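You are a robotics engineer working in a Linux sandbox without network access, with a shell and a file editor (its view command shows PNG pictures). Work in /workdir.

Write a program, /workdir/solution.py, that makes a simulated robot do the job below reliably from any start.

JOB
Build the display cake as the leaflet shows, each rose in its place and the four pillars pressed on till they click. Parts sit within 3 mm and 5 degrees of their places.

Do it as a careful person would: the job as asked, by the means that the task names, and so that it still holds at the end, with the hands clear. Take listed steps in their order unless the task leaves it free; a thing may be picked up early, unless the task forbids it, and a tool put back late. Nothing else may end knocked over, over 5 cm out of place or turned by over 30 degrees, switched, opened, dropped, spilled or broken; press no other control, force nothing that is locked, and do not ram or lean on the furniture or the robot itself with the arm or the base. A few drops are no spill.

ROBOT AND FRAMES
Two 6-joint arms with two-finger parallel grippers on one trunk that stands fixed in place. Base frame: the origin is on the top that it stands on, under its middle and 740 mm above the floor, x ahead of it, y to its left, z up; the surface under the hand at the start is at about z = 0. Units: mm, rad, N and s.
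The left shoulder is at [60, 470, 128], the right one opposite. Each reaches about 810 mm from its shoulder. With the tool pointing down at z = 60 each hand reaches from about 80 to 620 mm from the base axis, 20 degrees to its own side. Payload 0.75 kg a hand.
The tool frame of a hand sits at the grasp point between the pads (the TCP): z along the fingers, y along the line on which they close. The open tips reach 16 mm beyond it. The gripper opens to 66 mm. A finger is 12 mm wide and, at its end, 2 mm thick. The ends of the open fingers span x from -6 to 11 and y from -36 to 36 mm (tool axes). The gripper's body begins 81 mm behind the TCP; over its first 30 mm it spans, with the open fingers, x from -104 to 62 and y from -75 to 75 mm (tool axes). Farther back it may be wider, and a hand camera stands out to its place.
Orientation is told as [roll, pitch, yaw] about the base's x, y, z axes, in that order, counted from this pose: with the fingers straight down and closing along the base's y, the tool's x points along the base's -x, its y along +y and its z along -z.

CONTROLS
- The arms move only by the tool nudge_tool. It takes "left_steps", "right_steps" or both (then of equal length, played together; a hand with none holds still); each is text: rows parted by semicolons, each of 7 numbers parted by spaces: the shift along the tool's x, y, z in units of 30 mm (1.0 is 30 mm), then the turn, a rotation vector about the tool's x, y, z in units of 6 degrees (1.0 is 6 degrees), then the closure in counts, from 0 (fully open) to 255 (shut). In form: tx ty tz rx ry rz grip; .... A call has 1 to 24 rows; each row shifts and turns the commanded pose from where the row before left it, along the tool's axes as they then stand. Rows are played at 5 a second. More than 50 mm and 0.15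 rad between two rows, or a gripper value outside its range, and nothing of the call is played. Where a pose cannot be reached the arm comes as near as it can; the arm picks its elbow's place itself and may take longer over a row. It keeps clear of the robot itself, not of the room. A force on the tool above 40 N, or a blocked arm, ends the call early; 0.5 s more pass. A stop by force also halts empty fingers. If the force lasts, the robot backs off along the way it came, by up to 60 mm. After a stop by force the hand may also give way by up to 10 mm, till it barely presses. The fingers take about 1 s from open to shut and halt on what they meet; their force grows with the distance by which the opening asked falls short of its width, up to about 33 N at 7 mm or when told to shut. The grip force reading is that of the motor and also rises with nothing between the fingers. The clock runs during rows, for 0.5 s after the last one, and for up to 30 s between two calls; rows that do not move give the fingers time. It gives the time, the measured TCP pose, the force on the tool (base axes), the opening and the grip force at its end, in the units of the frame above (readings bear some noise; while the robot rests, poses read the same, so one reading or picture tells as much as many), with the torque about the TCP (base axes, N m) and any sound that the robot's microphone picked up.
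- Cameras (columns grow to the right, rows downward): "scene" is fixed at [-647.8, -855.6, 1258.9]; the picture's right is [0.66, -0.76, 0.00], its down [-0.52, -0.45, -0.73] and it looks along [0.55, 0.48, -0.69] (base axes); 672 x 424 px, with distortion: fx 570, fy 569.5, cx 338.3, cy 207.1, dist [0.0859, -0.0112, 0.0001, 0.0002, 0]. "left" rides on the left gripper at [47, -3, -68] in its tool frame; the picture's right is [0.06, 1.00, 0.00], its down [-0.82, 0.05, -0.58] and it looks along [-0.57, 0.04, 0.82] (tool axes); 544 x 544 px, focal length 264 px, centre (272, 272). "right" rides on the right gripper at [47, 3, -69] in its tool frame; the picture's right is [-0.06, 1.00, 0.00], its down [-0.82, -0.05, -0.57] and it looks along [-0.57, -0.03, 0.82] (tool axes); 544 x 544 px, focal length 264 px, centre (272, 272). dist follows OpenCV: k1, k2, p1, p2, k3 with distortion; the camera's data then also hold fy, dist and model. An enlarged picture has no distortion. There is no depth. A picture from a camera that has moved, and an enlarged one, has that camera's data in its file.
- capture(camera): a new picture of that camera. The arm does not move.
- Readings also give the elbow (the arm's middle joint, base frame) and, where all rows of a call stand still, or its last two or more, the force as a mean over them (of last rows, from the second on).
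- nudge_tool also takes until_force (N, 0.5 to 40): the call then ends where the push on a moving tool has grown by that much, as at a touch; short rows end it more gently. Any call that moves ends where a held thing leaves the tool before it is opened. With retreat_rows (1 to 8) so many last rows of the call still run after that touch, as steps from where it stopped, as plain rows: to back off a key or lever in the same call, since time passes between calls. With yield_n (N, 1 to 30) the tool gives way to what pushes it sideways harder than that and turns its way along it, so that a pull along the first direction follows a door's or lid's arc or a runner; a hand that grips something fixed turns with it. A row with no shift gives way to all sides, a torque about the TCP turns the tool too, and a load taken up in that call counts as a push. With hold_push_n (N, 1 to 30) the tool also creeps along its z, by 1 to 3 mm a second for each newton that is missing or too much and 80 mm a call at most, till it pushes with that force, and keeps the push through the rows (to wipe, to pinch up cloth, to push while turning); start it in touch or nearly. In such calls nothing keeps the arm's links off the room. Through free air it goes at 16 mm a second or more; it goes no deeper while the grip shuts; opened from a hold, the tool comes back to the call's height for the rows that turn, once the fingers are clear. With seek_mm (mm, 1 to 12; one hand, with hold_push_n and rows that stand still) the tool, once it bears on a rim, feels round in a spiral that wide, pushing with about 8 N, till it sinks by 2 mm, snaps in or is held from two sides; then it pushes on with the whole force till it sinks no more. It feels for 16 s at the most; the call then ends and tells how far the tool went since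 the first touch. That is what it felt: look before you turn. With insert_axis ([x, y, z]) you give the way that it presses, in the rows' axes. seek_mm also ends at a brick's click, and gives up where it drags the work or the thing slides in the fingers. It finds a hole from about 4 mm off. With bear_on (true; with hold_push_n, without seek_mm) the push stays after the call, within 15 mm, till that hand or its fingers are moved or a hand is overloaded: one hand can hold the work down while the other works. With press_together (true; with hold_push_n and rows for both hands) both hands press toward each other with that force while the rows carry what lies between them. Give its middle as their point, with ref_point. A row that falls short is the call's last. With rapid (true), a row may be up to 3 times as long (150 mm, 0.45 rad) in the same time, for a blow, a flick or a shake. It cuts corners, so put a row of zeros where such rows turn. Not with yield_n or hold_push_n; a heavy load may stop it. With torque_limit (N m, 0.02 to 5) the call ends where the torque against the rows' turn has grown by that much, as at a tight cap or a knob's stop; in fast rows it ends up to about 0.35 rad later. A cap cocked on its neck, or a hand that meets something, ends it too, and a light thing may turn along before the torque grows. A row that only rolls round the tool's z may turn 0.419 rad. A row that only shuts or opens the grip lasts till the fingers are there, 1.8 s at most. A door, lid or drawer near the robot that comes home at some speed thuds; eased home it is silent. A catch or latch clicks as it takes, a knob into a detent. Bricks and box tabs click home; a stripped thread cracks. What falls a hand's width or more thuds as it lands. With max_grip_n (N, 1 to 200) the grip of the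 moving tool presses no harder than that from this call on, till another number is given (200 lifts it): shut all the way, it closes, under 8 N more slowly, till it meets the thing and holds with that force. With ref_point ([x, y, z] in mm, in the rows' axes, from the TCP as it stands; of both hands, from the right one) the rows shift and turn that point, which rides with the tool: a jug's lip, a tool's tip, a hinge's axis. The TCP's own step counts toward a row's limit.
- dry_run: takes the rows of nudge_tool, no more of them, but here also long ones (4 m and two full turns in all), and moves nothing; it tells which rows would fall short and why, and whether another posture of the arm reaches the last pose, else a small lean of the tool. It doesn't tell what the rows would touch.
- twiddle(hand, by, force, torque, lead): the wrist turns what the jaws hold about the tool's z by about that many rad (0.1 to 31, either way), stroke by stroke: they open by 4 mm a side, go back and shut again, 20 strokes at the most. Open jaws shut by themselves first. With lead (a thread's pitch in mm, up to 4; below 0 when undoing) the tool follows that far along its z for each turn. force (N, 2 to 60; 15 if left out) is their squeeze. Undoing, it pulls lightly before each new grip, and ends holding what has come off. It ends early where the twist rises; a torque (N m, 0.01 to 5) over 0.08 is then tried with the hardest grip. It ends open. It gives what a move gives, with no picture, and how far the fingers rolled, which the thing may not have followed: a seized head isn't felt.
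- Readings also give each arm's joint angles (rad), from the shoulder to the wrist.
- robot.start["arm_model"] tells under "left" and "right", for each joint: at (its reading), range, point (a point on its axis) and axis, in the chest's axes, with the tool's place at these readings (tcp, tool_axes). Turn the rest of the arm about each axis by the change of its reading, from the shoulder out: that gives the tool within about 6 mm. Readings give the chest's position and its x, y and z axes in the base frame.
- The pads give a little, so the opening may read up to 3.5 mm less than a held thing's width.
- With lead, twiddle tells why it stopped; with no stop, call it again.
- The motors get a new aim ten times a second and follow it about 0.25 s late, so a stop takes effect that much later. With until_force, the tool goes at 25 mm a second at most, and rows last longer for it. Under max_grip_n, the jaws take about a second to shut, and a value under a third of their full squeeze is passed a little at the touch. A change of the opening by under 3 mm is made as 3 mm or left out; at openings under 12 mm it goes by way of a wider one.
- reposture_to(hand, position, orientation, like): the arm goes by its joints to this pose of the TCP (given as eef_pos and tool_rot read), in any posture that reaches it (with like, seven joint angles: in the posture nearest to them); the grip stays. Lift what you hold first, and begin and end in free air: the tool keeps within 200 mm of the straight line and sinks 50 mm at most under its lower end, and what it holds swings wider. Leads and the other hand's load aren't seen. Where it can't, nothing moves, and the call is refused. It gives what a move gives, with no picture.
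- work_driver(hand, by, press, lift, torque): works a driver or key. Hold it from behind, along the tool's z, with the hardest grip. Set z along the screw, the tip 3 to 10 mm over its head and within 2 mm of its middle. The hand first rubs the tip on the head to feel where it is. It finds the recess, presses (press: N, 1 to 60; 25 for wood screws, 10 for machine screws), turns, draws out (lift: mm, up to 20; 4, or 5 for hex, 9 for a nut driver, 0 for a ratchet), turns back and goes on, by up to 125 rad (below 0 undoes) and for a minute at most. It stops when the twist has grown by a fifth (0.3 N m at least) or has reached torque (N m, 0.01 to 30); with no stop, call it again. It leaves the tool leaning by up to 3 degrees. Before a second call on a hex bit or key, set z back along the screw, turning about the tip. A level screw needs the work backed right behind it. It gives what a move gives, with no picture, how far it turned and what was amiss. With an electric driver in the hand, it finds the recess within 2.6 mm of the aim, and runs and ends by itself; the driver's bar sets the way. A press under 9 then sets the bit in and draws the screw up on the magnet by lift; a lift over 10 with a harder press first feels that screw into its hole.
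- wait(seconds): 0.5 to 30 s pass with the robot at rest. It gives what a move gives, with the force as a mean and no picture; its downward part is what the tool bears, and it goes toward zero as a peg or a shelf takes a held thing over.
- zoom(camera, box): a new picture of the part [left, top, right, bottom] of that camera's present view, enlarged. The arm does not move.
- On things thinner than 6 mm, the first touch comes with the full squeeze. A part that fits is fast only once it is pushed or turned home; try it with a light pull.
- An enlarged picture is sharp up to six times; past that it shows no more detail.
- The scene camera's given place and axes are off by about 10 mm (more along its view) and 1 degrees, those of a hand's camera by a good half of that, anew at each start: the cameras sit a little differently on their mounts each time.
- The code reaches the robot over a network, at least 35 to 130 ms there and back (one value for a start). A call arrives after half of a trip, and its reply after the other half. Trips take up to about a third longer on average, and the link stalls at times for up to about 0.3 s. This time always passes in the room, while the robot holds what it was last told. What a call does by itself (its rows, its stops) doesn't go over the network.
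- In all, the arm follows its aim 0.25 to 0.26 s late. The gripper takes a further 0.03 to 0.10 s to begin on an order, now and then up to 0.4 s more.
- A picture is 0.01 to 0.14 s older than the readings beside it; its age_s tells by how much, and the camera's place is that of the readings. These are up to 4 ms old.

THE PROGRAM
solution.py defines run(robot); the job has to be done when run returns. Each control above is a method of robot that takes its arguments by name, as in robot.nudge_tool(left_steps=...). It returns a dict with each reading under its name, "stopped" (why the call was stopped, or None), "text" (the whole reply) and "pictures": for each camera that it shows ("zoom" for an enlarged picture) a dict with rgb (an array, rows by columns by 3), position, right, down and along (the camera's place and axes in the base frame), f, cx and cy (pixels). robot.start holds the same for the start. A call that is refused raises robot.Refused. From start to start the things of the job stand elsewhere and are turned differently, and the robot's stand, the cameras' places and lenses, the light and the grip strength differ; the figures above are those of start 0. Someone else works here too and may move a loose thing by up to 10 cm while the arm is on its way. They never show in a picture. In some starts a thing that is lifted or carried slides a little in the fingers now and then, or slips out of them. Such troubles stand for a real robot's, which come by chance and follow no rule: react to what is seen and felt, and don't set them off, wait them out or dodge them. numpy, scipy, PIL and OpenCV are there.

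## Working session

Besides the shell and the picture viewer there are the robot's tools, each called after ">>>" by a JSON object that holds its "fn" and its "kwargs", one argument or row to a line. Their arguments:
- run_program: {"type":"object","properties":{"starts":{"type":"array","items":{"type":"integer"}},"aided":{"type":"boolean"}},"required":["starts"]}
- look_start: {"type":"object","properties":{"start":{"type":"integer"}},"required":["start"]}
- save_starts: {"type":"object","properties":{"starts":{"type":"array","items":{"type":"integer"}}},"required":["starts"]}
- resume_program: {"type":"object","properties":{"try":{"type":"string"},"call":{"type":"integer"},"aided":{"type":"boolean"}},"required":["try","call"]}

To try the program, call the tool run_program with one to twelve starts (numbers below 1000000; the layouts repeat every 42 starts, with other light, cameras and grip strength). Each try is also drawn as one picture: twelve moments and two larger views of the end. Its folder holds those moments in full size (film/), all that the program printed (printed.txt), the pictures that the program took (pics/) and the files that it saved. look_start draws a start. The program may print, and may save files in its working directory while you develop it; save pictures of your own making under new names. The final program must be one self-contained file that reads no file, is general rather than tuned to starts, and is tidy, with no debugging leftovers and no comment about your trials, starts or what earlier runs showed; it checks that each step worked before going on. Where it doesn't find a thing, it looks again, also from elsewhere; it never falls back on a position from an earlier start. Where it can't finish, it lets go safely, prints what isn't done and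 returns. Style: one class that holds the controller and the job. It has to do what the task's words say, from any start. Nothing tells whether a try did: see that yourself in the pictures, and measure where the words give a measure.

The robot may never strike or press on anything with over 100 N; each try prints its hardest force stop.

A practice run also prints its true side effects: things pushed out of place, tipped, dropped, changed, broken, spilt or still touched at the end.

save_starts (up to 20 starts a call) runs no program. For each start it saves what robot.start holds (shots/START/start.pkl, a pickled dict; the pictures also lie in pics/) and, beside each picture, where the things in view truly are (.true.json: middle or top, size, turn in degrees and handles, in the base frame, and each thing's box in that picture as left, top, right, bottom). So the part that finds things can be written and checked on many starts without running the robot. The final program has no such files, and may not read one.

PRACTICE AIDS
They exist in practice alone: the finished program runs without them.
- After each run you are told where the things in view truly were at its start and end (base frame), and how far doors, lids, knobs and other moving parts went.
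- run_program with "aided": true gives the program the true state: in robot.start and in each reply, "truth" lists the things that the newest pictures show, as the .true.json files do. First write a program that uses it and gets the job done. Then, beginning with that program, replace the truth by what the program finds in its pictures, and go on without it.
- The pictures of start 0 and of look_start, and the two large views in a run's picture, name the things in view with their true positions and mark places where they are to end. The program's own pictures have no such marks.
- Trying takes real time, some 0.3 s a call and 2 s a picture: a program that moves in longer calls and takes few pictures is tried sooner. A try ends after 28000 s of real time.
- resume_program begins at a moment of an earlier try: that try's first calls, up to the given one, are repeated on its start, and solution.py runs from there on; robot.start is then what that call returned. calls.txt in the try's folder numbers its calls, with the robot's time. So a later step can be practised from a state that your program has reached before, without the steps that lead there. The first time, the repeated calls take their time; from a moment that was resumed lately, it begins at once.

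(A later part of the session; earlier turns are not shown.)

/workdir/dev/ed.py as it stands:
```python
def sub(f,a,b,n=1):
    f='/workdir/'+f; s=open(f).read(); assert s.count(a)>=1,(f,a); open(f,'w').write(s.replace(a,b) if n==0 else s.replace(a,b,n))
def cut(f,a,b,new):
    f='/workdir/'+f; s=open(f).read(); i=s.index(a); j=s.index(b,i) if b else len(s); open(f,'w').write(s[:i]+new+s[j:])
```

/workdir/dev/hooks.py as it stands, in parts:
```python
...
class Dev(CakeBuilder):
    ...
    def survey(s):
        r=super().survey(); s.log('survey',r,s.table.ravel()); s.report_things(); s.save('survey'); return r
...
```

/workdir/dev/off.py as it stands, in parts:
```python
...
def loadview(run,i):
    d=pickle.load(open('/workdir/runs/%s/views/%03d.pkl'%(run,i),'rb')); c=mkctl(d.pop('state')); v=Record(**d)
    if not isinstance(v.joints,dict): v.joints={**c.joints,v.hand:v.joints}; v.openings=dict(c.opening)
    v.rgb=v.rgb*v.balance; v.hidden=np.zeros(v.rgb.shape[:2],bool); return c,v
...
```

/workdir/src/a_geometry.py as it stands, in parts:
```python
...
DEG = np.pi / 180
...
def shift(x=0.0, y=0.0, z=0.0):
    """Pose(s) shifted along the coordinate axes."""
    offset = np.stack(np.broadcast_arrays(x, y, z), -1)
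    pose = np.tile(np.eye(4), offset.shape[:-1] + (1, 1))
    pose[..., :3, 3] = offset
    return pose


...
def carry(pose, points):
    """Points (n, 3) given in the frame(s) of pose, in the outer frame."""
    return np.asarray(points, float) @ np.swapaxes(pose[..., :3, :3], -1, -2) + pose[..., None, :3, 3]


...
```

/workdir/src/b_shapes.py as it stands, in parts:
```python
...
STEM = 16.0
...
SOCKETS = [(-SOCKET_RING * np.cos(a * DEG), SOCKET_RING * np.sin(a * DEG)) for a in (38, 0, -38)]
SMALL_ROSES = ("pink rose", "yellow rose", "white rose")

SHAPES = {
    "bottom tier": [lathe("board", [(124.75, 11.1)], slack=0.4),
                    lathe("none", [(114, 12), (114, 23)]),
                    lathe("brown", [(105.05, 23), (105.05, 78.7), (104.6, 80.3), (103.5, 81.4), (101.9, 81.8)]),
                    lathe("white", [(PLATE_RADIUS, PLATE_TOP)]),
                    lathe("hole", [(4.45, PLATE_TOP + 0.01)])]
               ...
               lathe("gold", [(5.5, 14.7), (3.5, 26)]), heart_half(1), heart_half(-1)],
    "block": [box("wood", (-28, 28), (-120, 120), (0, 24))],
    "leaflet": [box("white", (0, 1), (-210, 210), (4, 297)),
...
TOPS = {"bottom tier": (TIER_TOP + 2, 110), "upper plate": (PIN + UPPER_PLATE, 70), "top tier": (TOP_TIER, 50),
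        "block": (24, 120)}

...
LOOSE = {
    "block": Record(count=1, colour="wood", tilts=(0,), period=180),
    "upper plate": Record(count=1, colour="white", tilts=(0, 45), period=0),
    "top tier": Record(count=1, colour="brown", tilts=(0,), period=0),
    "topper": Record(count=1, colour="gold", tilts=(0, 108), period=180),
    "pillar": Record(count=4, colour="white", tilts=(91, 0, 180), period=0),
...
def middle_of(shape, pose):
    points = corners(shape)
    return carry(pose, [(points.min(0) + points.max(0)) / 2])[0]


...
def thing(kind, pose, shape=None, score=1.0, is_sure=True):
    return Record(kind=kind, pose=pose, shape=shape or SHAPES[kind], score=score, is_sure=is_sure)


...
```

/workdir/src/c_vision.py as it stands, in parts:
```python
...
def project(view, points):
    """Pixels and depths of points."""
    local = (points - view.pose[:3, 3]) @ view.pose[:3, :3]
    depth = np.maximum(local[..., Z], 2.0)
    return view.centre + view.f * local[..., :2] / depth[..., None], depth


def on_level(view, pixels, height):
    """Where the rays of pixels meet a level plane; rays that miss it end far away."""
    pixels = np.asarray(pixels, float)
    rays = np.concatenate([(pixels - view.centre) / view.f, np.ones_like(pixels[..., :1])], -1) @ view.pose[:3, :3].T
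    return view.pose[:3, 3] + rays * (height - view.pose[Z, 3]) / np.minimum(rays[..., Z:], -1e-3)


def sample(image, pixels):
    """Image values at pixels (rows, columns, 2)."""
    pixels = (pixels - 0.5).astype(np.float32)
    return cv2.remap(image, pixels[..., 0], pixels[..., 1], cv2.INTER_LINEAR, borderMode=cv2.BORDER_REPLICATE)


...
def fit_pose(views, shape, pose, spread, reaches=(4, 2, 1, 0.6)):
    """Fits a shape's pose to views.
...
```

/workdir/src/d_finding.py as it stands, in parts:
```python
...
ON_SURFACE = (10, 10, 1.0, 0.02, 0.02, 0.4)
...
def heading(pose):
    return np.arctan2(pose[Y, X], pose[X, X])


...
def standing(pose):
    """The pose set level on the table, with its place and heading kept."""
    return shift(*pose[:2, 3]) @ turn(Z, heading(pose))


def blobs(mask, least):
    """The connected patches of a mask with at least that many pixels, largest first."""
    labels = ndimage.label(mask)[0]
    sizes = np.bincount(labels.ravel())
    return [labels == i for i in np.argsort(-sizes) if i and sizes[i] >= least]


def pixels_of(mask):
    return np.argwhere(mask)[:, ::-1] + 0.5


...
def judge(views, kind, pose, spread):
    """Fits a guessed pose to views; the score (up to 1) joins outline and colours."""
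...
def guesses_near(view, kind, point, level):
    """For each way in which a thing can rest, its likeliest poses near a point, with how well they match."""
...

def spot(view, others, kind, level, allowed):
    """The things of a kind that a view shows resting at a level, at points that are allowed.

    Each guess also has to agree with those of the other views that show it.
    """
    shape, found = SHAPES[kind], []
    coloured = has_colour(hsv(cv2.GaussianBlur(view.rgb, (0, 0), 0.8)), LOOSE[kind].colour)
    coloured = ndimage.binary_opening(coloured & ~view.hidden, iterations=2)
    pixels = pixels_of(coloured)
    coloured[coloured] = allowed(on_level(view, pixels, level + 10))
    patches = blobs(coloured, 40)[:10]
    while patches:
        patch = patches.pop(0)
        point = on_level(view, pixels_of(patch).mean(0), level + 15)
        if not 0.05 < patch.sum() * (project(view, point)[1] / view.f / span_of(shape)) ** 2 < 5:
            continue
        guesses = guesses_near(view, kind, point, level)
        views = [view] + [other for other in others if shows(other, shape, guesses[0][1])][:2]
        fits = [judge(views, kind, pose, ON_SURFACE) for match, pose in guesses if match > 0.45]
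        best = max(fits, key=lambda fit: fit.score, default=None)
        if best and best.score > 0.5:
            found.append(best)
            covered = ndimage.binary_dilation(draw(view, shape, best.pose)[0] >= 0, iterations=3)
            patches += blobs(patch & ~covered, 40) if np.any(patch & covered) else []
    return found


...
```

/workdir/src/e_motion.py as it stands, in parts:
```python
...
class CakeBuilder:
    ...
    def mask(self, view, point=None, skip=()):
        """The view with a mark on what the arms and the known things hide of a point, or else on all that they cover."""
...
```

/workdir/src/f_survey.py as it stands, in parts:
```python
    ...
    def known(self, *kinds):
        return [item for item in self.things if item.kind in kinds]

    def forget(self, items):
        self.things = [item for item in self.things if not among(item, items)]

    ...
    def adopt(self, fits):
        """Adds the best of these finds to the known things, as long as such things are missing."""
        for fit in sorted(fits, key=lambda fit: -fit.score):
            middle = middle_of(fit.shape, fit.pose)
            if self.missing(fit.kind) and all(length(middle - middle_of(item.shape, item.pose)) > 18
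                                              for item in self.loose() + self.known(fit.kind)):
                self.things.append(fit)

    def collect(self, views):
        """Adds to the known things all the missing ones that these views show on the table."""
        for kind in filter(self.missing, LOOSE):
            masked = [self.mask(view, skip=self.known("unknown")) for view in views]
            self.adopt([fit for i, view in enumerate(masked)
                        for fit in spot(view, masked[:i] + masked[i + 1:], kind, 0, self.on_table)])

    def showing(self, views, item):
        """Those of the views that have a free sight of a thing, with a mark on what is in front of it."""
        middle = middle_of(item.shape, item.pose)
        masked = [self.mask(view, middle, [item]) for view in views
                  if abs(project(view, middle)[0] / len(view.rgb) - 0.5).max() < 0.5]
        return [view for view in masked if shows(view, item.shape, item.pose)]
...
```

```bash
cd /workdir && cat dev/t67.py dev/off.py dev/hooks.py dev/x6.py; ls runs/029_start20 | head -30; ls shots | head -60
```

```text
exec(open('/workdir/dev/off.py').read())
run=sys.argv[1]; ims=[]
for i in map(int,sys.argv[2:]):
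    c,v=loadview(run,i); print(i,v.hand,v.balance,np.round(v.pose[:3,3]))
    im=np.clip(v.rgb,0,255).astype(np.uint8); t=hsv(v.rgb); m=has_colour(t,'table')&(t[...,2]<240)
    ims.append(overlay(v,[],k=380/len(v.rgb),text='%d %s'%(i,v.hand)))
sheet(ims,cols=4)
import sys,pickle,glob,json,time
exec(''.join(open(f).read() for f in sorted(glob.glob('/workdir/src/[a-h]_*.py'))))
np.set_printoptions(precision=2,suppress=True,linewidth=200)
from PIL import Image
def mkview(P):
    return Record(pose=camera_pose(P),f=P['f'],centre=np.array([P['cx'],P['cy']]),rgb=P['rgb'].astype(np.float32),hidden=np.zeros(P['rgb'].shape[:2],bool))
def mkctl(state):
    for t in state['things']+[h for h in state['held'].values() if h]:
        if t.kind in SHAPES: t.shape=SHAPES[t.kind]
    state.setdefault('claim',dict.fromkeys(HANDS)); state.setdefault('built',[state['cake']])
    c=CakeBuilder.__new__(CakeBuilder); vars(c).update(state); c.robot=Record(start=pickle.load(open('/workdir/shots/0/start.pkl','rb'))); return c
def loadview(run,i):
    d=pickle.load(open('/workdir/runs/%s/views/%03d.pkl'%(run,i),'rb')); c=mkctl(d.pop('state')); v=Record(**d)
    if not isinstance(v.joints,dict): v.joints={**c.joints,v.hand:v.joints}; v.openings=dict(c.opening)
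    v.rgb=v.rgb*v.balance; v.hidden=np.zeros(v.rgb.shape[:2],bool); return c,v
def overlay(view,items,reach=1,k=1,flip=True,text=''):
    im=cv2.resize(np.clip(view.rgb,0,255).astype(np.uint8),None,fx=k,fy=k,interpolation=cv2.INTER_AREA if k<1 else cv2.INTER_CUBIC)
    hid=cv2.resize(view.hidden.astype(np.uint8),None,fx=k,fy=k)>0
    im[hid&~ndimage.binary_erosion(hid)]=(80,80,255)
    for shape,pose in items:
        e=find_edges(view,shape,pose,reach); u=project(view,carry(pose,e.points))[0]; g=edge_gaps(e,pose)
        for p,f,gg,n in zip(u,e.found,g,0.2*reach+0.3*e.size+e.slack):
            cv2.circle(im,tuple(int(v) for v in (p*k-.5)*16),14,(0,255,0) if f and abs(gg)<2*n else (255,0,255) if f else (255,255,0),-1,cv2.LINE_AA,4)
    im=np.ascontiguousarray(im[::-1,::-1] if flip else im); cv2.putText(im,str(text),(3,14),0,.45,(255,255,0),1); return im
def sheet(ims,out='/workdir/v/a.png',cols=3):
    h=max(i.shape[0] for i in ims); w=max(i.shape[1] for i in ims); W=np.zeros((h*((len(ims)+cols-1)//cols),w*min(cols,len(ims)),3),np.uint8)
    for i,im in enumerate(ims): W[i//cols*h:i//cols*h+im.shape[0],i%cols*w:i%cols*w+im.shape[1]]=im
    Image.fromarray(W).save(out)
def sup_gaps(e,shape,pose):
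    g=np.zeros(len(e.points))
    for i in set(e.pieces):
        m=e.pieces==i; u=project(e.view,carry(pose,shape[i].points))[0]
        g[m]=((e.normals[m]@u.T).max(1)-np.sum(e.spots[m]*e.normals[m],1))*e.size[m]
    return g
def fit_shape(groups,build,par,spread,reaches=(2,1.5,1,1,.6,.6),fixed=(),sig=3,verbose=True):
    """groups: list of [views,pose]; optimises par (dict) and poses"""
    keys=[k for k in par if k not in fixed]; p0=dict(par); spread=np.array(spread,float); org=[g[1] for g in groups]; st=[np.zeros(6) for g in groups]
    def P(i,x):
        m=shift(*org[i][:3,3]); return m@twist(x*spread)@inverse(m)@org[i]
    for reach in reaches:
        sh=build(par); shs=[build({**par,k:par[k]+1e-2}) for k in keys]
        H=np.eye(len(keys))/sig**2; g=np.array([par[k]-p0[k] for k in keys])/sig**2; back=[]; meds=[]
        for i,(views,_) in enumerate(groups):
            E=[find_edges(v,sh,P(i,st[i]),reach) for v in views]; N=[.2*reach+.3*e.size+e.slack for e in E]
            res=lambda s,x:np.concatenate([(sup_gaps(e,s,P(i,x))/n)[e.found] for e,n in zip(E,N)])
            r=res(sh,st[i])
            J=np.stack([(res(sh,st[i]+d)-r)/1e-4 for d in np.eye(6)*1e-4]+[(res(s,st[i])-r)/1e-2 for s in shs],1)
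            w=1/(1+r**2); A=J.T@(J*w[:,None]); b=J.T@(w*r); A[:6,:6]+=np.eye(6); b[:6]+=st[i]
            Ai=np.linalg.inv(A[:6,:6]); H+=A[6:,6:]-A[6:,:6]@Ai@A[:6,6:]; g+=b[6:]-A[6:,:6]@Ai@b[:6]; back.append((Ai,A[:6,6:],b[:6]))
            meds.append(np.median(abs(np.concatenate([(sup_gaps(e,sh,P(i,st[i]))/e.size)[e.found] for e in E]))))
        dx=-np.linalg.solve(H,g)
        for k,v in zip(keys,dx): par[k]+=v
        for i,(Ai,B,b) in enumerate(back):
            st[i]=st[i]-Ai@(b+B@dx); groups[i][1]=P(i,st[i])
    if verbose: print(' '.join('%s=%.2f(%.2f)'%(k,par[k],s) for k,s in zip(keys,np.sqrt(np.diag(np.linalg.inv(H))))),'| med px %.2f'%np.median(meds))
    return par


# ======================= development hooks
import pickle, time, traceback, os
np.set_printoptions(precision=2,suppress=True,linewidth=220)
def brief(pose):
    z=pose[:3,Z]; return '%s tilt %.1f az %.0f head %.1f'%(np.round(pose[:3,3],1),np.arccos(np.clip(z[2],-1,1))/DEG,np.arctan2(z[1],z[0])/DEG,heading(pose)/DEG)
def tw(p): return np.round(untwist(p)*[1,1,1,57.3,57.3,57.3],1)
def traced(name,show=lambda s,r,*a,**k:r,pre=None):
    def f(s,*a,**k):
        if pre: s.log('>',name,pre(s,*a,**k))
        t=time.process_time(); r=getattr(CakeBuilder,name)(s,*a,**k); t=time.process_time()-t
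        s.log(name,show(s,r,*a,**k),'(%.0fs cpu)'%t if t>5 else ''); return r
    return f
LASTQ=[0]; _fit_pose=fit_pose
def fit_pose(*a,**k):
    r=_fit_pose(*a,**k); LASTQ[0]=r[1]; return r
class Dev(CakeBuilder):
    def __init__(s,robot,load=None):
        s.lf=open('log.txt','w'); s.nv=0; s.ncall=-1; os.makedirs('views',exist_ok=True); s.trace=[]
        if load:
            state,start=pickle.load(open(load,'rb')); s.claim=dict.fromkeys(HANDS); s.lens={h:start['pictures'][h] for h in HANDS}
            s.built=[state['cake']]; s.clicks=s.knocks=0; vars(s).update(state); s.robot=robot; s.ncall-=1; s.note(robot.start)
            for t in s.things+[h for h in s.held.values() if h]:
                if t.kind in SHAPES: t.shape=SHAPES[t.kind]
                vars(t).setdefault('is_sure',True); vars(t).setdefault('score',1)
        else:
            robot.start["pictures"]=robot.start.get("pictures") or pickle.load(open("/workdir/shots/0/start.pkl","rb"))["pictures"]
            for h in HANDS: robot.start["pictures"].setdefault(h,pickle.load(open("/workdir/shots/0/start.pkl","rb"))["pictures"][h])
            super().__init__(robot)
        s.t0=time.time()
    def log(s,*a):
        print('[%d %.0f v%d]'%(s.ncall,s.reply['clock'],s.nv),*a,file=s.lf); s.lf.flush()
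    def note(s,reply):
        super().note(reply); s.ncall+=1
        if hasattr(s,'command'): s.trace.append((s.ncall,dict(s.command),dict(s.joints),{k:v for k,v in reply.items() if k!='pictures'}))
        lines=[l for l in reply['text'].split('\n') if not l.startswith(('left_','right_','chest','clock')) and 'joints allow' not in l]
        if 'passed its limit' in reply['text'] and s.ncall>0 and not globals().get('TOUGH'): s.log(lines); raise RuntimeError('force stop')
        if reply.get('stopped') or any(w in reply['text'] for w in ('out of reach','sound','click','thud','heard')): s.log('NOTE',reply.get('stopped'),lines)
    def look(s,hand,point=None,width=None):
        v=super().look(hand,point,width); s.ncall+=1; v.id=s.nv; s.nv+=1
        d=dict(vars(v)); d['rgb']=np.round(v.rgb/s.balance[hand]).astype(np.uint8); d['balance']=s.balance[hand]; d['state']=s.state()
        pickle.dump(d,open('views/%03d.pkl'%v.id,'wb')); return v
    def state(s):
        d={k:v for k,v in vars(s).items() if k not in('robot','lf','reply','trace')}
        d['lens']={h:{**l,'rgb':np.zeros((len(l['rgb']),0))} for h,l in s.lens.items()}; return d
    def save(s,name): pickle.dump((s.state(),{'pictures':s.state()['lens']}),open(name+'.pkl','wb')); s.log('SAVED',name)
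    def sight_cake(s,view,sightings):
        r=super().sight_cake(view,sightings); s.sightings=sightings
        if not r: s.log('cake not seen',view.hand)
        else: sightings[-1].id=view.id
        return r
    def travel(s,hand,tool):
        ok=super().travel(hand,tool)
        if not ok: s.log('travel failed',hand,tool[:3,3])
        return ok
    def report_cal(s):
        top=shift(z=PLATE_TOP)
        for h in HANDS:
            r=np.array([untwist(inverse(s.cake.pose@top)@s.tool(h,x.joints)@s.eye(h)@x.cake@top) for x in s.sightings if x.hand==h])
            e=s.errors[h]; s.log(h,len(r),'rms',np.sqrt((r**2).mean(0))*[1,1,1,1e3,1e3,1e3],'off',e[:6]/DEG,'cam',e[11:14],e[14:]/DEG)
        s.log('cake',brief(s.cake.pose))
    def report_things(s):
        for t in s.known(*LOOSE,'leaflet'): s.log('  ',t.kind,np.round(middle_of(t.shape,t.pose)),brief(t.pose))
    def prepare(s):
        r=super().prepare(); s.log('prepare',r,'misfit',s.misfit); s.report_cal(); s.save('cal'); return r
    def survey(s):
        r=super().survey(); s.log('survey',r,s.table.ravel()); s.report_things(); s.save('survey'); return r
    def add(s,kind,place):
        n=len(s.built); s.save('step%d'%n); s.log('=====',kind); s.place=place; r=super().add(kind,place); s.log('add',kind,r); return r
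    def review(s,views):
        before=s.loose(); super().review(views)
        for t in before:
            if not among(t,s.things): s.log('  lost',t.kind,brief(t.pose))
        for t in s.loose():
            if not among(t,before): s.log('  found',t.kind,brief(t.pose))
    def spot_near(s,views,kind,points):
        t=time.process_time(); r=super().spot_near(views,kind,points)
        s.log('spot_near',kind,len(views),len(points),[(brief(f.pose),round(f.score,2)) for f in sorted(r,key=lambda f:-f.score)[:2]],'%.0fs'%(time.process_time()-t)); return r
    read_leaflet=traced('read_leaflet'); follow_cake=traced('follow_cake',lambda s,r:brief(s.cake.pose),lambda s:brief(s.cake.pose))
    inspect=traced('inspect',lambda s,r,i:r and brief(r.pose))
    plan=traced('plan',lambda s,r,*a:r and (r.hand,r.is_final,float(r.family.width),float(r.family.opening),float(round(r.cost,2)),'grip',brief(r.grip),'target',brief(r.target)))
    pick=traced('pick',lambda s,r,i,m:(r,s.opening[m.hand],s.reply[m.hand+'_gripper_force']))
    watch=traced('watch'); push_clear=traced('push_clear',pre=lambda s,i:brief(i.pose))
    lower=traced('lower',lambda s,r,h,seat,*a:(float(round(r,1)),tw(inverse(seat)@s.tool(h)@s.held[h].pose),s.force[h]))
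    def press(s,hand):
        s.pressing=True; r=super().press(hand); s.pressing=False; s.log('press',r); return r
    def play(s,hand,path,**o):
        r=super().play(hand,path,**o)
        if getattr(s,'pressing',0):
            off=inverse(s.cake.pose@s.place)@s.tool(hand)@s.held[hand].pose
            s.log('   pressing',np.round(off[:3,3],1),'lean',np.round(off[:2,Z]/DEG,1),s.force[hand],np.round((s.command[hand]-s.joints[hand])*1e3),s.opening[hand])
        return r
    def permits(s,hand,tools):
        r=super().permits(hand,tools); s.ncall+=1
        if not r: s.log('not permitted',hand,brief(tools[-1]))
        return r
    fit_part=traced('fit_part'); put_down=traced('put_down',pre=lambda s,h,p:brief(p)); insert=traced('insert')
    def give_up(s,hand):
        if s.held[hand]:
            s.log('GIVE UP',hand,s.opening[hand]); s.nfail=getattr(s,'nfail',0)+1
            if s.nfail>globals().get('PATIENCE',2): raise RuntimeError('too many')
        super().give_up(hand)
    def handiest_turn(s,hand,place):
        r=super().handiest_turn(hand,place)
        if r is None or not np.allclose(r,place): s.log('turn changed',None if r is None else round(heading(inverse(place)@r)/DEG))
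        return r
    def measure_in_hand(s,hand):
        p=s.held[hand].pose; r=super().measure_in_hand(hand); s.log('in hand',r,'%.2f'%LASTQ[0],'moved',tw(inverse(p)@s.held[hand].pose),'open',s.opening[hand]); return r
    def measure_over_cake(s,hands,item,pose):
        cake=s.cake.pose; r=super().measure_over_cake(hands,item,pose); off=inverse(s.cake.pose@s.place)@r[0]
        s.log('over cake q=%.2f'%r[1],'at',np.round(off[:3,3],1),'lean',np.round(off[:2,Z]/DEG,1),'head %.1f'%(heading(off)/DEG),'surprise',tw(inverse(pose)@r[0]),'cake moved',tw(inverse(cake)@s.cake.pose)[[0,1,5]]); return r
def run(robot):
    c=Dev(robot,globals().get('LOAD'))
    try: experiment(c)
    except Exception: c.log(traceback.format_exc()); print(traceback.format_exc()[-600:])
    c.log('real time',time.time()-c.t0,'cpu',time.process_time()); pickle.dump(c.trace,open('trace.pkl','wb')); c.save('end')
PATIENCE=20; TOUGH=True
def experiment(c):
    if not globals().get('LOAD'): return c.run()
    n=len(c.built)-1
    for i,(kind,place) in enumerate(c.steps(['pink rose','yellow rose','white rose'])):
        if i>=n and not c.add(kind,place): break
    for h in HANDS: c.give_up(h); c.park(h)
cal.pkl
calls.txt
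end.pkl
film
film.png
log.txt
pics
printed.txt
solution.py
step1.pkl
step2.pkl
step3.pkl
step4.pkl
survey.pkl
trace.pkl
views
0
1
10
11
12
13
14
15
16
17
18
19
2
3
4
5
6
7
8
9
```

```bash
cd /workdir && sed -n 1,70p runs/029_start20/log.txt | cut -c1-220
```

```text
[78 160 v23] prepare True misfit 41.02886725004569
[78 160 v23] left 12 rms [0.11 0.13 0.19 0.74 1.1  0.77] off [-0.25  0.17 -0.25  1.1   0.18  1.19] cam [-0.99  2.5   2.39] [ 0.22 -0.2  -0.18]
[78 160 v23] right 11 rms [0.13 0.18 0.12 1.03 0.56 0.75] off [-0.44 -0.23  0.07  0.79  0.5  -1.99] cam [ 5.71 -0.4  -3.89] [-0.1  -0.21 -0.36]
[78 160 v23] cake [299.7  -0.7   0. ] tilt 0.0 az 0 head -0.1
[78 160 v23] SAVED cal
[107 206 v31] survey True [-115. -625.  675.  625.]
[107 206 v31]    leaflet [ 646. -275.   79.] [ 470.8 -270.1   -0.2] tilt 27.0 az -1 head -1.5
[107 206 v31]    block [280. 299.  11.] [279.8 298.9  -1.1] tilt 0.9 az -155 head -0.0
[107 206 v31]    upper plate [ 341. -218.   17.] [ 341.2 -217.8   -0.1] tilt 0.5 az 170 head 1.6
[107 206 v31]    top tier [381. 217.  24.] [381.1 216.9  -0. ] tilt 0.4 az 106 head 10.9
[107 206 v31]    topper [580. 209.  31.] [579.8 209.   -0.2] tilt 0.4 az -88 head 68.3
[107 206 v31]    pillar [ 367. -390.   12.] [ 350.6 -423.6   12.5] tilt 91.3 az 64 head -115.5
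[107 206 v31]    pillar [ 119. -293.   13.] [  83.2 -302.1   13.5] tilt 91.2 az 15 head -165.0
[107 206 v31]    pillar [ 299. -403.   12.] [ 285.2 -368.1   12.9] tilt 91.6 az -69 head 111.2
[107 206 v31]    pillar [ 206. -212.   13.] [ 196.4 -248.6   13.3] tilt 90.7 az 74 head -106.3
[107 206 v31]    red rose [494. 278.  20.] [500.6 298.4  19.6] tilt 89.8 az -109 head -110.4
[107 206 v31]    pink rose [113. 145.  18.] [112.7 145.3   0.2] tilt 0.2 az -27 head 3.5
[107 206 v31]    yellow rose [ 95. 254.  18.] [ 95.2 254.2   0.3] tilt 0.2 az 109 head 5.8
[107 206 v31] SAVED survey
[110 239 v32] read_leaflet ['pink rose', 'yellow rose', 'white rose'] 
[110 239 v32] SAVED step1
[110 239 v32] ===== red rose
[117 253 v34]   found white rose [ 38.2 161.7   0. ] tilt 0.0 az 0 head 0.0
[124 269 v36]   lost white rose [ 38.2 161.7   0. ] tilt 0.0 az 0 head 0.0
[124 269 v36]   found yellow rose [ 95.  255.    0.7] tilt 0.1 az -143 head 0.6
[124 269 v36] inspect [ 95.  255.    0.7] tilt 0.1 az -143 head 0.6 
[127 278 v37]   found white rose [ 37.3 169.8   0. ] tilt 0.0 az 0 head 0.0
[135 296 v39] spot_near white rose 2 3 [] 5s
[135 296 v39] inspect None (9s cpu)
[154 356 v44]   found white rose [217.  160.6  -0. ] tilt 0.0 az 130 head -0.1
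[160 368 v46] spot_near white rose 2 3 [] 5s
[160 368 v46] inspect None (12s cpu)
[163 386 v47]   found white rose [ 40.2 164.    0. ] tilt 0.0 az 0 head 0.0
[169 402 v49] spot_near white rose 2 3 [] 5s
[169 402 v49] inspect None (7s cpu)
[173 416 v50]   found white rose [73.4 70.4 -0. ] tilt 0.0 az 65 head -0.2
[182 441 v52] spot_near white rose 2 3 [] 5s
[182 441 v52] inspect None (10s cpu)
[201 502 v57]   found white rose [213.6 154.1  -0. ] tilt 0.0 az 27 head 0.1
[207 514 v59] spot_near white rose 2 3 [] 6s
[207 514 v59] inspect None (11s cpu)
[214 541 v61]   found white rose [ 40.3 168.7  -0. ] tilt 0.0 az -17 head 0.2
[220 554 v63]   found white rose [  7.3 -45.7  15.4] tilt 90.0 az -8 head -3.0
[220 554 v63] inspect None (6s cpu)
[225 570 v64]   found white rose [-1.9 39.8 15.5] tilt 90.0 az 21 head 15.9
[225 570 v64] inspect None 
[230 582 v65]   found white rose [ -3.6 -31.8  15.5] tilt 90.0 az -35 head 149.4
[230 582 v65] spot_near white rose 1 3 [] 2s
[230 582 v65] inspect None 
[236 598 v66]   found white rose [-5.2 36.2 15.5] tilt 90.0 az 28 head 26.4
[236 598 v66] inspect None 
[241 610 v67]   found white rose [  2.8 -36.4  15.5] tilt 90.0 az -29 head 148.3
[241 610 v67] inspect None 
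[246 622 v68]   found white rose [-66.1 110.7   1.8] tilt 55.0 az -40 head -40.0
[246 622 v68] inspect None 
[254 638 v70]   found red rose [500.4 298.7  18.9] tilt 90.0 az -108 head -124.0
[254 638 v70] inspect [500.4 298.7  18.9] tilt 90.0 az -108 head -124.0 
[254 638 v70] spot_near white rose 0 3 [] 0s
[254 638 v70] inspect None 
[257 644 v71]   found white rose [490.5 407.2  -0. ] tilt 0.0 az -28 head -1.6
[263 665 v73]   found white rose [662.1 649.8  15.5] tilt 90.0 az -135 head 46.8
[263 665 v73] spot_near white rose 2 3 [] 6s
[263 665 v73] inspect None (10s cpu)
[267 679 v74] spot_near white rose 1 3 [] 2s
[267 679 v74] inspect None 
[271 688 v75]   found white rose [384.7 329.1  -0. ] tilt 0.0 az -65 head 0.0
[277 705 v77] spot_near white rose 2 3 [] 5s
[277 705 v77] inspect None (10s cpu)
[280 720 v78]   found white rose [385.2 327.    0. ] tilt 0.0 az -90 head 0.1
[286 731 v80]   found white rose [393.3 239.7   1.8] tilt 55.0 az 98 head 97.7
```

```bash
cd /workdir && python dev/t67.py 029_start20 24 25 26 27 136 137 208 209
```

```text
24 left [1. 1. 1.] [363. 322. 330.]
25 left [1. 1. 1.] [270. 447. 311.]
26 left [1. 1. 1.] [355. 342. 328.]
27 right [0.93 0.99 1.08] [ 168. -292.  294.]
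136 left [1. 1. 1.] [178. 182. 197.]
137 left [1. 1. 1.] [238. 294. 269.]
208 left [1. 1. 1.] [132. 296. 224.]
209 left [1. 1. 1.] [242. 293. 276.]
```

View /workdir/v/a.png

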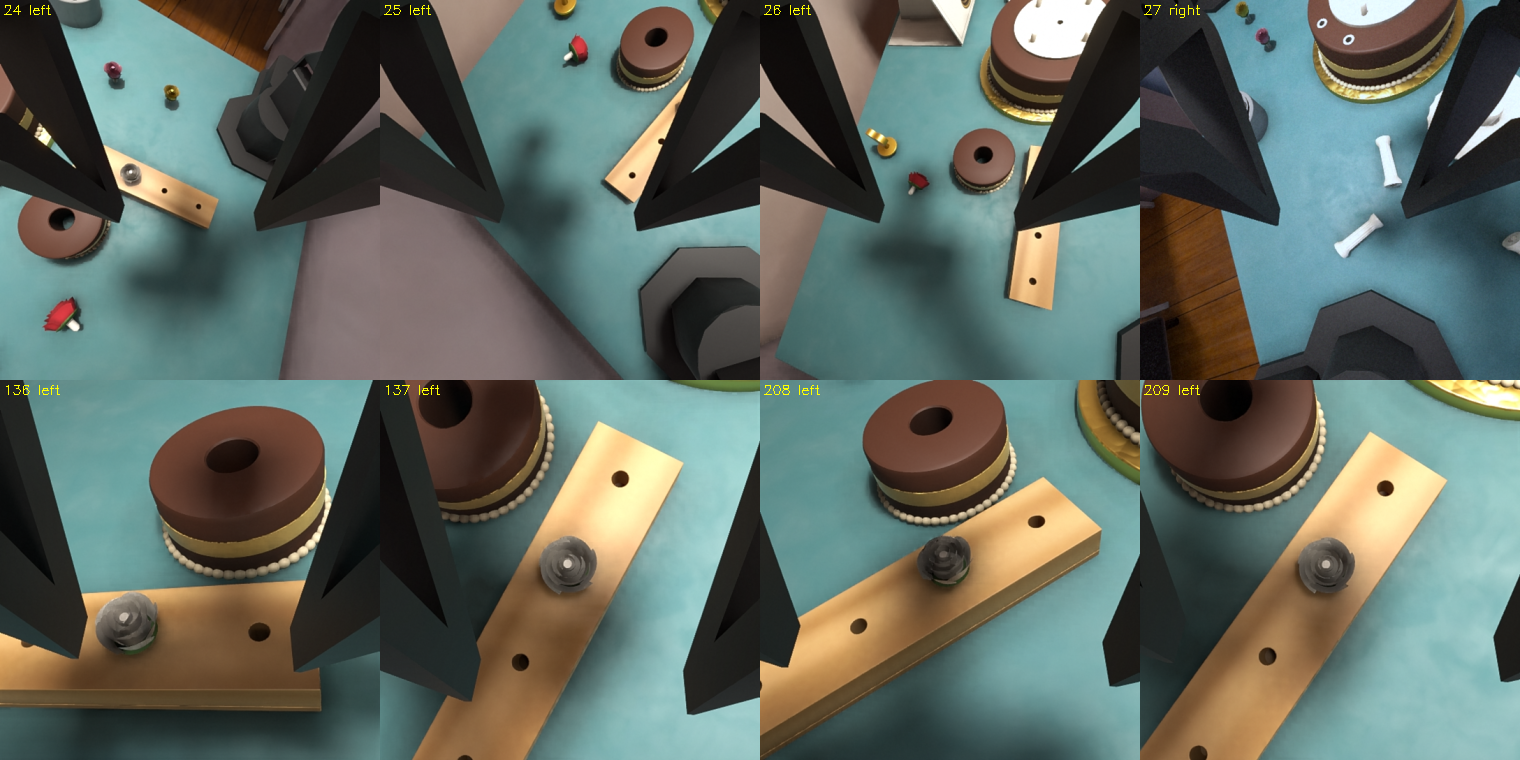

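>>> {"fn": "save_starts", "kwargs": {
  "starts": [20,21,22,23,24,25,26,27,28,29]
}}

```text
shots/20: start.pkl, pics/000_scene.true.json, pics/000_right.true.json, pics/000_left.true.json
shots/21: start.pkl, pics/000_scene.true.json, pics/000_right.true.json, pics/000_left.true.json
shots/22: start.pkl, pics/000_scene.true.json, pics/000_right.true.json, pics/000_left.true.json
shots/23: start.pkl, pics/000_scene.true.json, pics/000_right.true.json, pics/000_left.true.json
shots/24: start.pkl, pics/000_scene.true.json, pics/000_right.true.json, pics/000_left.true.json
shots/25: start.pkl, pics/000_scene.true.json, pics/000_right.true.json, pics/000_left.true.json
shots/26: start.pkl, pics/000_scene.true.json, pics/000_right.true.json, pics/000_left.true.json
shots/27: start.pkl, pics/000_scene.true.json, pics/000_right.true.json, pics/000_left.true.json
shots/28: start.pkl, pics/000_scene.true.json, pics/000_right.true.json, pics/000_left.true.json
shots/29: start.pkl, pics/000_scene.true.json, pics/000_right.true.json, pics/000_left.true.json
```

```bash
cd /workdir && cat dev/t36.py; cat > dev/t70.py <<'E'
exec(open('/workdir/dev/off.py').read())
for run,i in (('029_start20',137),('029_start20',209),('029_start20',24),('029_start20',26),('029_start21',24),('029_start22',24),('029_start23',24)):
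    c,v=loadview(run,i)
    end=pickle.load(open('/workdir/runs/%s/survey.pkl'%run,'rb'))[0]
    b=[t for t in end['things'] if t.kind=='block']
    if not b: continue
    pose,q=fit_pose([c.mask(v,skip=c.things)],SHAPES['block'],b[0].pose,ON_SURFACE)
    xs,ys=np.meshgrid(np.arange(-24,24,.25),np.arange(-118,118,.25))
    page=sample(v.rgb,project(v,carry(pose,np.stack([xs,ys,24+0*xs],-1)))[0]).max(2)
    out=[]
    for p in blobs(page<0.5*np.median(page),200):
        out.append((round(xs[p].mean(),1),round(ys[p].mean(),1),round(np.sqrt(p.sum()/np.pi)/4,1)))
    print(run,i,round(q,2),np.round(pose[:3,3],1),round(heading(pose)/DEG),sorted([tuple(map(float,o)) for o in out],key=lambda o:o[1]))
E
python dev/t70.py
```

```text
exec(open('/workdir/dev/off.py').read())
import os,re
NAME={'red paste rose':'red rose','pink paste rose':'pink rose','yellow paste rose':'yellow rose','white paste rose':'white rose','heart topper':'topper','cake pillar':'pillar','flower block':'block','upper plate':'upper plate','top tier':'top tier'}
def truth(k):
    T={}
    for f in glob.glob(f'/workdir/shots/{k%42}/pics/*.true.json'):
        for t in json.load(open(f))['things']:
            if t['name'] in NAME: T[(NAME[t['name']],tuple(t['centre']))]=t
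    return T
for run in sys.argv[1:]:
    cal=pickle.load(open(f'/workdir/runs/{run}/cal.pkl','rb'))[0]; sv=pickle.load(open(f'/workdir/runs/{run}/survey.pkl','rb'))[0]
    views=[loadview(run,i)[1] for i in range(cal['nv'],sv['nv'])]
    c=mkctl(cal); c.joints=sv['joints']; c.things+=[t for t in sv['things'] if t.kind=='leaflet']
    views=[c.mask(v,skip=c.known('unknown')) for v in views]
    c.table=table_limits(views); print(c.table.ravel(),sv['table'].ravel())
    t=time.time(); c.collect(views); T=truth(int(re.search(r'start(\d+)',run)[1])); out=[]
    for it in c.loose():
        m=middle_of(it.shape,it.pose); d,tt=min([(length(m-np.array(p)),tt['tilt']) for (k,p),tt in T.items() if k==it.kind]+[(999,0)])
        if d>10 or not it.is_sure or abs(tilt_of(it.pose)-tt)>12: out.append((it.kind,it.is_sure,np.round(m),'d %.0f tilt %.0f/%.0f'%(d,tilt_of(it.pose),tt)))
    print(run,'%.0fs'%(time.time()-t),'missing',[k for k in LOOSE if c.missing(k)],out)
029_start20 137 0.89 [280.9 297.2  -0.9] 0 [(-0.4, -94.3, 3.5), (-2.7, -41.5, 4.3), (-1.1, -26.4, 6.1), (11.9, -20.6, 2.3), (0.2, 27.0, 4.9), (20.5, 50.7, 7.3), (-6.2, 102.9, 9.4)]
029_start20 209 0.99 [280.9 297.5  -1.8] 0 [(-0.2, -94.9, 4.4), (-1.1, -31.4, 12.8), (0.1, 26.6, 4.8), (-8.3, 103.0, 9.8)]
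029_start20 24 0.76 [279.8 298.9  -1.4] 0 [(4.2, -93.4, 26.3), (-9.6, -45.0, 5.3), (5.0, -31.8, 3.9), (0.1, 24.8, 4.0), (0.3, 90.0, 4.4)]
029_start20 26 0.62 [279.6 298.8  -1.3] 0 [(-9.2, -76.6, 22.6)]
029_start21 24 1.0 [319.9 274.    0. ] 0 [(8.3, 29.1, 33.9), (0.1, 90.2, 3.9)]
029_start22 24 1.0 [321.3 225.2  -0.4] 0 [(0.2, -95.2, 4.7), (0.2, -35.1, 4.7), (0.1, 24.8, 4.4), (0.2, 90.3, 4.6)]
029_start23 24 0.97 [322.3 226.1  -0.2] 0 [(-20.1, -30.9, 2.6), (-7.8, -28.0, 4.4), (-19.7, -21.8, 4.2), (-10.4, -17.4, 2.5), (5.2, -5.7, 19.4), (1.0, 39.5, 17.9), (-0.2, 90.1, 4.1)]
```

```bash
cd /workdir && cat > dev/t71.py <<'E'
import json,glob
for k in range(30):
    T={}
    for f in glob.glob(f'/workdir/shots/{k}/pics/*.true.json'):
        for t in json.load(open(f))['things']: T[(t['name'],tuple(t['centre']))]=t
    if k==20: print(json.dumps([t for t in T.values() if 'block' in t['name'] or 'white' in t['name']]))
    def S(n): return ' '.join('%d,%d,%d/%s/%s'%(*t['centre'],round(t.get('turn',0)),round(t.get('tilt',0))) for t in T.values() if n in t['name'])
    print(k,'block',S('block'),'| white',S('white'),'| yel',S('yellow'),'| pink',S('pink'),'| red',S('red'),'| tier',S('top tier'))
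E
python dev/t71.py
```

```text
0 block 270,275,12/0/0 | white 113,167,18/0/0 | yel 392,319,18/0/0 | pink 93,335,18/0/0 | red 493,217,18/0/90 | tier 381,208,24/0/0
1 block 320,225,12/0/0 | white 572,100,18/0/0 | yel 394,309,18/0/0 | pink 169,143,18/0/0 | red 488,269,18/0/90 | tier 440,158,24/0/0
2 block 320,325,12/0/0 | white 503,402,18/0/0 | yel 172,259,18/0/0 | pink 583,383,18/0/0 | red 370,299,22/0/180 | tier 553,177,24/0/0
3 block 270,225,12/0/0 | white 134,111,18/0/0 | yel 75,226,18/0/0 | pink 387,130,18/0/0 | red 239,409,22/0/180 | tier 515,228,24/0/0
4 block 270,225,12/0/0 | white 108,318,18/0/0 | yel 497,167,18/0/0 | pink 341,111,18/0/0 | red 102,117,18/0/90 | tier 417,368,24/0/0
5 block 320,225,12/0/0 | white 420,283,18/0/0 | yel 445,439,18/0/0 | pink 128,-7,18/0/0 | red 477,339,18/0/90 | tier 469,178,24/0/0
6 block 220,225,12/0/0 | white 454,130,18/0/0 | yel 123,319,18/0/0 | pink 312,222,18/0/0 | red 522,328,23/0/138 | tier 335,140,24/0/0
7 block 320,275,12/0/0 | white 507,361,18/0/0 | yel 519,259,18/0/0 | pink 592,191,18/0/0 | red 254,246,18/0/90 | tier 422,239,24/0/0
8 block 270,225,12/0/0 | white 600,102,18/0/0 | yel 501,8,18/0/0 | pink 365,271,18/0/0 | red 478,258,18/0/90 | tier 365,153,24/0/0
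9 block 328,238,12/0/0 | white 190,324,18/0/0 | yel 86,218,18/0/0 | pink 553,107,18/0/0 | red 266,326,18/0/90 | tier 430,147,24/0/0
10 block 320,225,12/0/0 | white 532,-15,18/0/0 | yel 238,280,18/0/0 | pink 199,158,18/0/0 | red 582,74,18/0/90 | tier 426,160,24/0/0
11 block  | white  | yel  | pink  | red  | tier 
12 block 320,325,12/0/0 | white 506,357,18/0/0 | yel 509,113,18/0/0 | pink 502,430,18/0/0 | red 341,466,22/0/180 | tier 466,262,24/0/0
13 block 320,225,12/0/0 | white 190,228,18/0/0 | yel 138,298,18/0/0 | pink 209,141,18/0/0 | red 472,266,18/0/90 | tier 566,129,24/0/0
14 block 320,225,12/0/0 | white 172,137,18/0/0 | yel 373,389,18/0/0 | pink 149,222,18/0/0 | red 445,320,18/0/90 | tier 515,174,24/0/0
15 block 220,325,12/0/0 | white 324,484,18/0/0 | yel 524,270,18/0/0 | pink 299,409,18/0/0 | red 476,250,18/0/90 | tier 322,247,24/0/0
16 block 320,225,12/0/0 | white 110,109,18/0/0 | yel 318,414,18/0/0 | pink 542,-8,18/0/0 | red 391,210,18/0/90 | tier 537,215,24/0/0
17 block 320,225,12/0/0 | white 441,235,18/0/0 | yel 541,36,18/0/0 | pink 145,292,18/0/0 | red 463,293,18/0/90 | tier 435,140,24/0/0
18 block 320,225,12/0/0 | white 413,298,18/0/0 | yel 402,234,18/0/0 | pink 139,273,18/0/0 | red 258,380,18/0/90 | tier 496,144,24/0/0
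19 block 320,225,12/0/0 | white 452,270,18/0/0 | yel 497,210,18/0/0 | pink 179,263,18/0/0 | red 421,186,18/0/90 | tier 575,58,24/0/0
[{"name": "white paste rose", "centre": [280.0, 264.0, 26.0], "size": [28.0, 28.0, 36.0], "yaw": -90.0, "tilt": 0, "foot_top_z": [8.0, 44.0], "box": [365, 104, 400, 144]}, {"name": "flower block", "centre": [280.0, 299.0, 12.0], "size": [240.0, 56.0, 24.0], "yaw": -90.0, "tilt": 0, "foot_top_z": [0.0, 24.0], "box": [285, 79, 544, 168]}]
20 block 280,299,12/0/0 | white 280,264,26/0/0 | yel 95,256,18/0/0 | pink 113,146,18/0/0 | red 493,279,18/0/90 | tier 381,218,24/0/0
21 block 320,275,12/0/0 | white 230,316,18/0/0 | yel  | pink 231,222,18/0/0 | red 371,388,23/0/138 | tier 586,194,24/0/0
22 block 320,225,12/0/0 | white 481,-13,18/0/0 | yel 119,112,18/0/0 | pink 257,360,18/0/0 | red 545,73,18/0/90 | tier 524,201,24/0/0
23 block 320,225,12/0/0 | white 116,278,18/0/0 | yel 223,268,18/0/0 | pink 193,184,18/0/0 | red  | tier 534,262,24/0/0
24 block 270,275,12/0/0 | white 270,240,26/0/0 | yel 196,175,18/0/0 | pink 481,320,18/0/0 | red 390,426,22/0/180 | tier 421,200,24/0/0
25 block 270,275,12/0/0 | white 406,356,18/0/0 | yel 350,285,18/0/0 | pink 468,249,18/0/0 | red 143,143,18/0/90 | tier 569,115,24/0/0
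26 block 270,275,12/0/0 | white 214,416,18/0/0 | yel 471,322,18/0/0 | pink 526,196,18/0/0 | red 164,254,18/0/90 | tier 400,201,24/0/0
27 block 320,225,12/0/0 | white 571,-23,18/0/0 | yel 542,358,18/0/0 | pink 592,127,18/0/0 | red 253,391,18/0/90 | tier 424,172,24/0/0
28 block 320,325,12/0/0 | white 159,123,18/0/0 | yel 397,486,18/0/0 | pink 525,325,18/0/0 | red 464,350,18/0/90 | tier 437,257,24/0/0
29 block 270,275,12/0/0 | white 351,481,18/0/0 | yel 543,79,18/0/0 | pink 140,145,18/0/0 | red 371,407,18/0/90 | tier 568,240,24/0/0
```

```bash
cd /workdir && cp -r src src_bak_0940 && cat > /tmp/e.py <<'E'
exec(open('/workdir/dev/ed.py').read())
sub('src/b_shapes.py','''SMALL_ROSES = ("pink rose", "yellow rose", "white rose")
''','''SMALL_ROSES = ("pink rose", "yellow rose", "white rose")
BLOCK_TOP, BLOCK_HOLES = 24.0, (-92.5, -30.0, 30.0, 92.5)
''')
sub('src/b_shapes.py','(-120, 120), (0, 24))]','(-120, 120), (0, BLOCK_TOP))]')
sub('src/b_shapes.py','"block": (24, 120)}','"block": (BLOCK_TOP, 120)}')
sub('src/f_survey.py','''        """Adds to the known things all the missing ones that these views show on the table."""
        for kind in filter(self.missing, LOOSE):
            masked = [self.mask(view, skip=self.known("unknown")) for view in views]
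            self.adopt([fit for i, view in enumerate(masked)
                        for fit in spot(view, masked[:i] + masked[i + 1:], kind, 0, self.on_table)])

    def showing(self, views, item):
        """Those of the views that have a free sight of a thing, with a mark on what is in front of it."""
        middle = middle_of(item.shape, item.pose)
        masked = [self.mask(view, middle, [item]) for view in views
''','''        """Adds to the known things all the missing ones that these views show on the table or in the block."""
        for kind in filter(self.missing, LOOSE):
            masked = [self.mask(view, skip=self.known("unknown")) for view in views]
            fits = [fit for i, view in enumerate(masked)
                    for fit in spot(view, masked[:i] + masked[i + 1:], kind, self.on_table)]
            self.adopt(fits + (self.spot_in_block(views, kind) if kind.endswith("rose") else []))

    def spot_in_block(self, views, kind):
        """Finds of a rose that stands in one of the block's holes."""
        fits = []
        for block, y in itertools.product(self.known("block"), BLOCK_HOLES):
            pose = standing(block.pose) @ shift(0, y, BLOCK_TOP - STEM)
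            masked = self.showing(views, thing(kind, pose))
            if masked:
                fits.append(judge(masked[:3], kind, pose, ON_SURFACE))
        return [fit for fit in fits if fit.score > 0.55]

    def showing(self, views, item):
        """Those of the views that have a free sight of a thing, with a mark on what is in front of it."""
        middle = middle_of(item.shape, item.pose)
        masked = [self.mask(view, middle, [item, *self.known("unknown")]) for view in views
''')
sub('src/d_finding.py','''def spot(view, others, kind, level, allowed):
    """The things of a kind that a view shows resting at a level, at points that are allowed.
''','''def spot(view, others, kind, allowed):
    """The things of a kind that a view shows resting on the table, at points that are allowed.
''')
sub('src/d_finding.py','allowed(on_level(view, pixels, level + 10))','allowed(on_level(view, pixels, 10))')
sub('src/d_finding.py','pixels_of(patch).mean(0), level + 15)','pixels_of(patch).mean(0), 15)')
sub('src/d_finding.py','guesses = guesses_near(view, kind, point, level)\n        views','guesses = guesses_near(view, kind, point, 0)\n        views')
E
python /tmp/e.py && grep -n "spot(" src/*.py && cat > dev/t72.py <<'E'
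exec(open('/workdir/dev/off.py').read())
run=sys.argv[1]; ids=range(int(sys.argv[2]),int(sys.argv[3]))
sv=pickle.load(open(f'/workdir/runs/{run}/survey.pkl','rb'))[0]
block=[t for t in sv['things'] if t.kind=='block'][0]
R={}
for i in ids:
    c,v=loadview(run,i); c.forget(c.known('unknown','white rose'))
    b=(c.known('block') or [block])[0]
    for y in BLOCK_HOLES:
        for kind in ('red rose',)+SMALL_ROSES:
            pose=standing(b.pose)@shift(0,y,8); m=c.showing([v],thing(kind,pose))
            if m:
                f=judge(m,kind,pose,ON_SURFACE); R.setdefault((round((pose[1,3]-block.pose[1,3])/30),kind),[]).append((round(f.score,2),i))
for k,r in sorted(R.items()):
    s=np.array([a for a,_ in r]); print(k,len(s),'pct',np.percentile(s,[0,10,50,90,100]),'top',[i for _,i in sorted(r)[-2:]],'low',[i for _,i in sorted(r)[:3]])
E
python dev/t72.py 029_start20 23 320; python dev/t72.py 029_start24 23 200
```

```text
src/d_finding.py:171:def spot(view, others, kind, allowed):
src/f_survey.py:81:                    for fit in spot(view, masked[:i] + masked[i + 1:], kind, self.on_table)]
(-3, 'pink rose') 89 pct [-0.04 -0.02 -0.01  0.01  0.08] top [188, 288] low [81, 202, 267]
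(-3, 'red rose') 84 pct [-0.1  -0.1  -0.07 -0.04  0.  ] top [57, 135] low [70, 81, 200]
(-3, 'white rose') 89 pct [-0.02 -0.01  0.13  0.26  0.36] top [166, 234] low [43, 45, 56]
(-3, 'yellow rose') 89 pct [-0.01  0.01  0.11  0.36  0.44] top [52, 53] low [43, 137, 197]
(-1, 'pink rose') 78 pct [-0.03 -0.02 -0.02  0.03  0.15] top [200, 136] low [173, 175, 179]
(-1, 'red rose') 77 pct [-0.1  -0.08 -0.06 -0.03  0.08] top [189, 136] low [175, 70, 173]
(-1, 'white rose') 78 pct [0.26 0.39 0.71 0.96 0.96] top [276, 294] low [267, 81, 269]
(-1, 'yellow rose') 78 pct [-0.01  0.05  0.16  0.24  0.34] top [53, 209] low [24, 43, 286]
(1, 'pink rose') 83 pct [-0.03 -0.02 -0.01  0.05  0.11] top [110, 319] low [175, 24, 142]
(1, 'red rose') 84 pct [-0.1  -0.07 -0.06 -0.01  0.03] top [311, 319] low [175, 204, 206]
(1, 'white rose') 83 pct [-0.02 -0.01  0.11  0.18  0.42] top [110, 124] low [203, 205, 266]
(1, 'yellow rose') 83 pct [-0.01  0.03  0.31  0.52  0.59] top [247, 299] low [203, 207, 266]
(3, 'pink rose') 52 pct [-0.04 -0.04 -0.01  0.03  0.06] top [161, 162] low [173, 175, 179]
(3, 'red rose') 52 pct [-0.1  -0.1  -0.06 -0.01  0.02] top [162, 234] low [173, 179, 183]
(3, 'white rose') 52 pct [-0.02 -0.01  0.08  0.31  0.36] top [231, 237] low [267, 269, 291]
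(3, 'yellow rose') 52 pct [-0.01  0.04  0.11  0.54  0.63] top [281, 227] low [266, 273, 252]
(-3, 'pink rose') 52 pct [-0.04 -0.03 -0.01  0.02  0.07] top [161, 63] low [53, 128, 139]
(-3, 'red rose') 52 pct [-0.1  -0.1  -0.07 -0.    0.01] top [161, 194] low [53, 56, 75]
(-3, 'white rose') 52 pct [-0.02 -0.01  0.21  0.32  0.36] top [59, 159] low [41, 37, 61]
(-3, 'yellow rose') 52 pct [-0.03  0.    0.05  0.11  0.46] top [161, 37] low [92, 41, 159]
(-1, 'pink rose') 58 pct [-0.02 -0.02 -0.01  0.05  0.11] top [123, 125] low [41, 47, 53]
(-1, 'red rose') 55 pct [-0.1  -0.09 -0.07 -0.04  0.02] top [35, 125] low [56, 73, 126]
(-1, 'white rose') 58 pct [0.3  0.44 0.55 0.93 0.96] top [98, 112] low [49, 91, 126]
(-1, 'yellow rose') 58 pct [-0.02 -0.02  0.01  0.19  0.34] top [121, 125] low [41, 57, 76]
(1, 'pink rose') 45 pct [-0.02 -0.02 -0.01  0.03  0.08] top [75, 165] low [23, 41, 47]
(1, 'red rose') 45 pct [-0.1  -0.09 -0.07 -0.03  0.  ] top [165, 192] low [56, 91, 126]
(1, 'white rose') 45 pct [-0.02 -0.02  0.09  0.16  0.2 ] top [192, 80] low [41, 47, 55]
(1, 'yellow rose') 45 pct [0.01 0.02 0.06 0.17 0.39] top [98, 112] low [126, 141, 23]
(3, 'pink rose') 35 pct [-0.04 -0.02 -0.01  0.04  0.07] top [57, 143] low [113, 23, 47]
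(3, 'red rose') 32 pct [-0.1  -0.09 -0.07 -0.03  0.  ] top [130, 131] low [91, 113, 126]
(3, 'white rose') 35 pct [-0.02 -0.02  0.06  0.16  0.25] top [143, 113] low [47, 55, 92]
(3, 'yellow rose') 35 pct [-0.01  0.01  0.06  0.21  0.33] top [143, 98] low [45, 95, 113]
```

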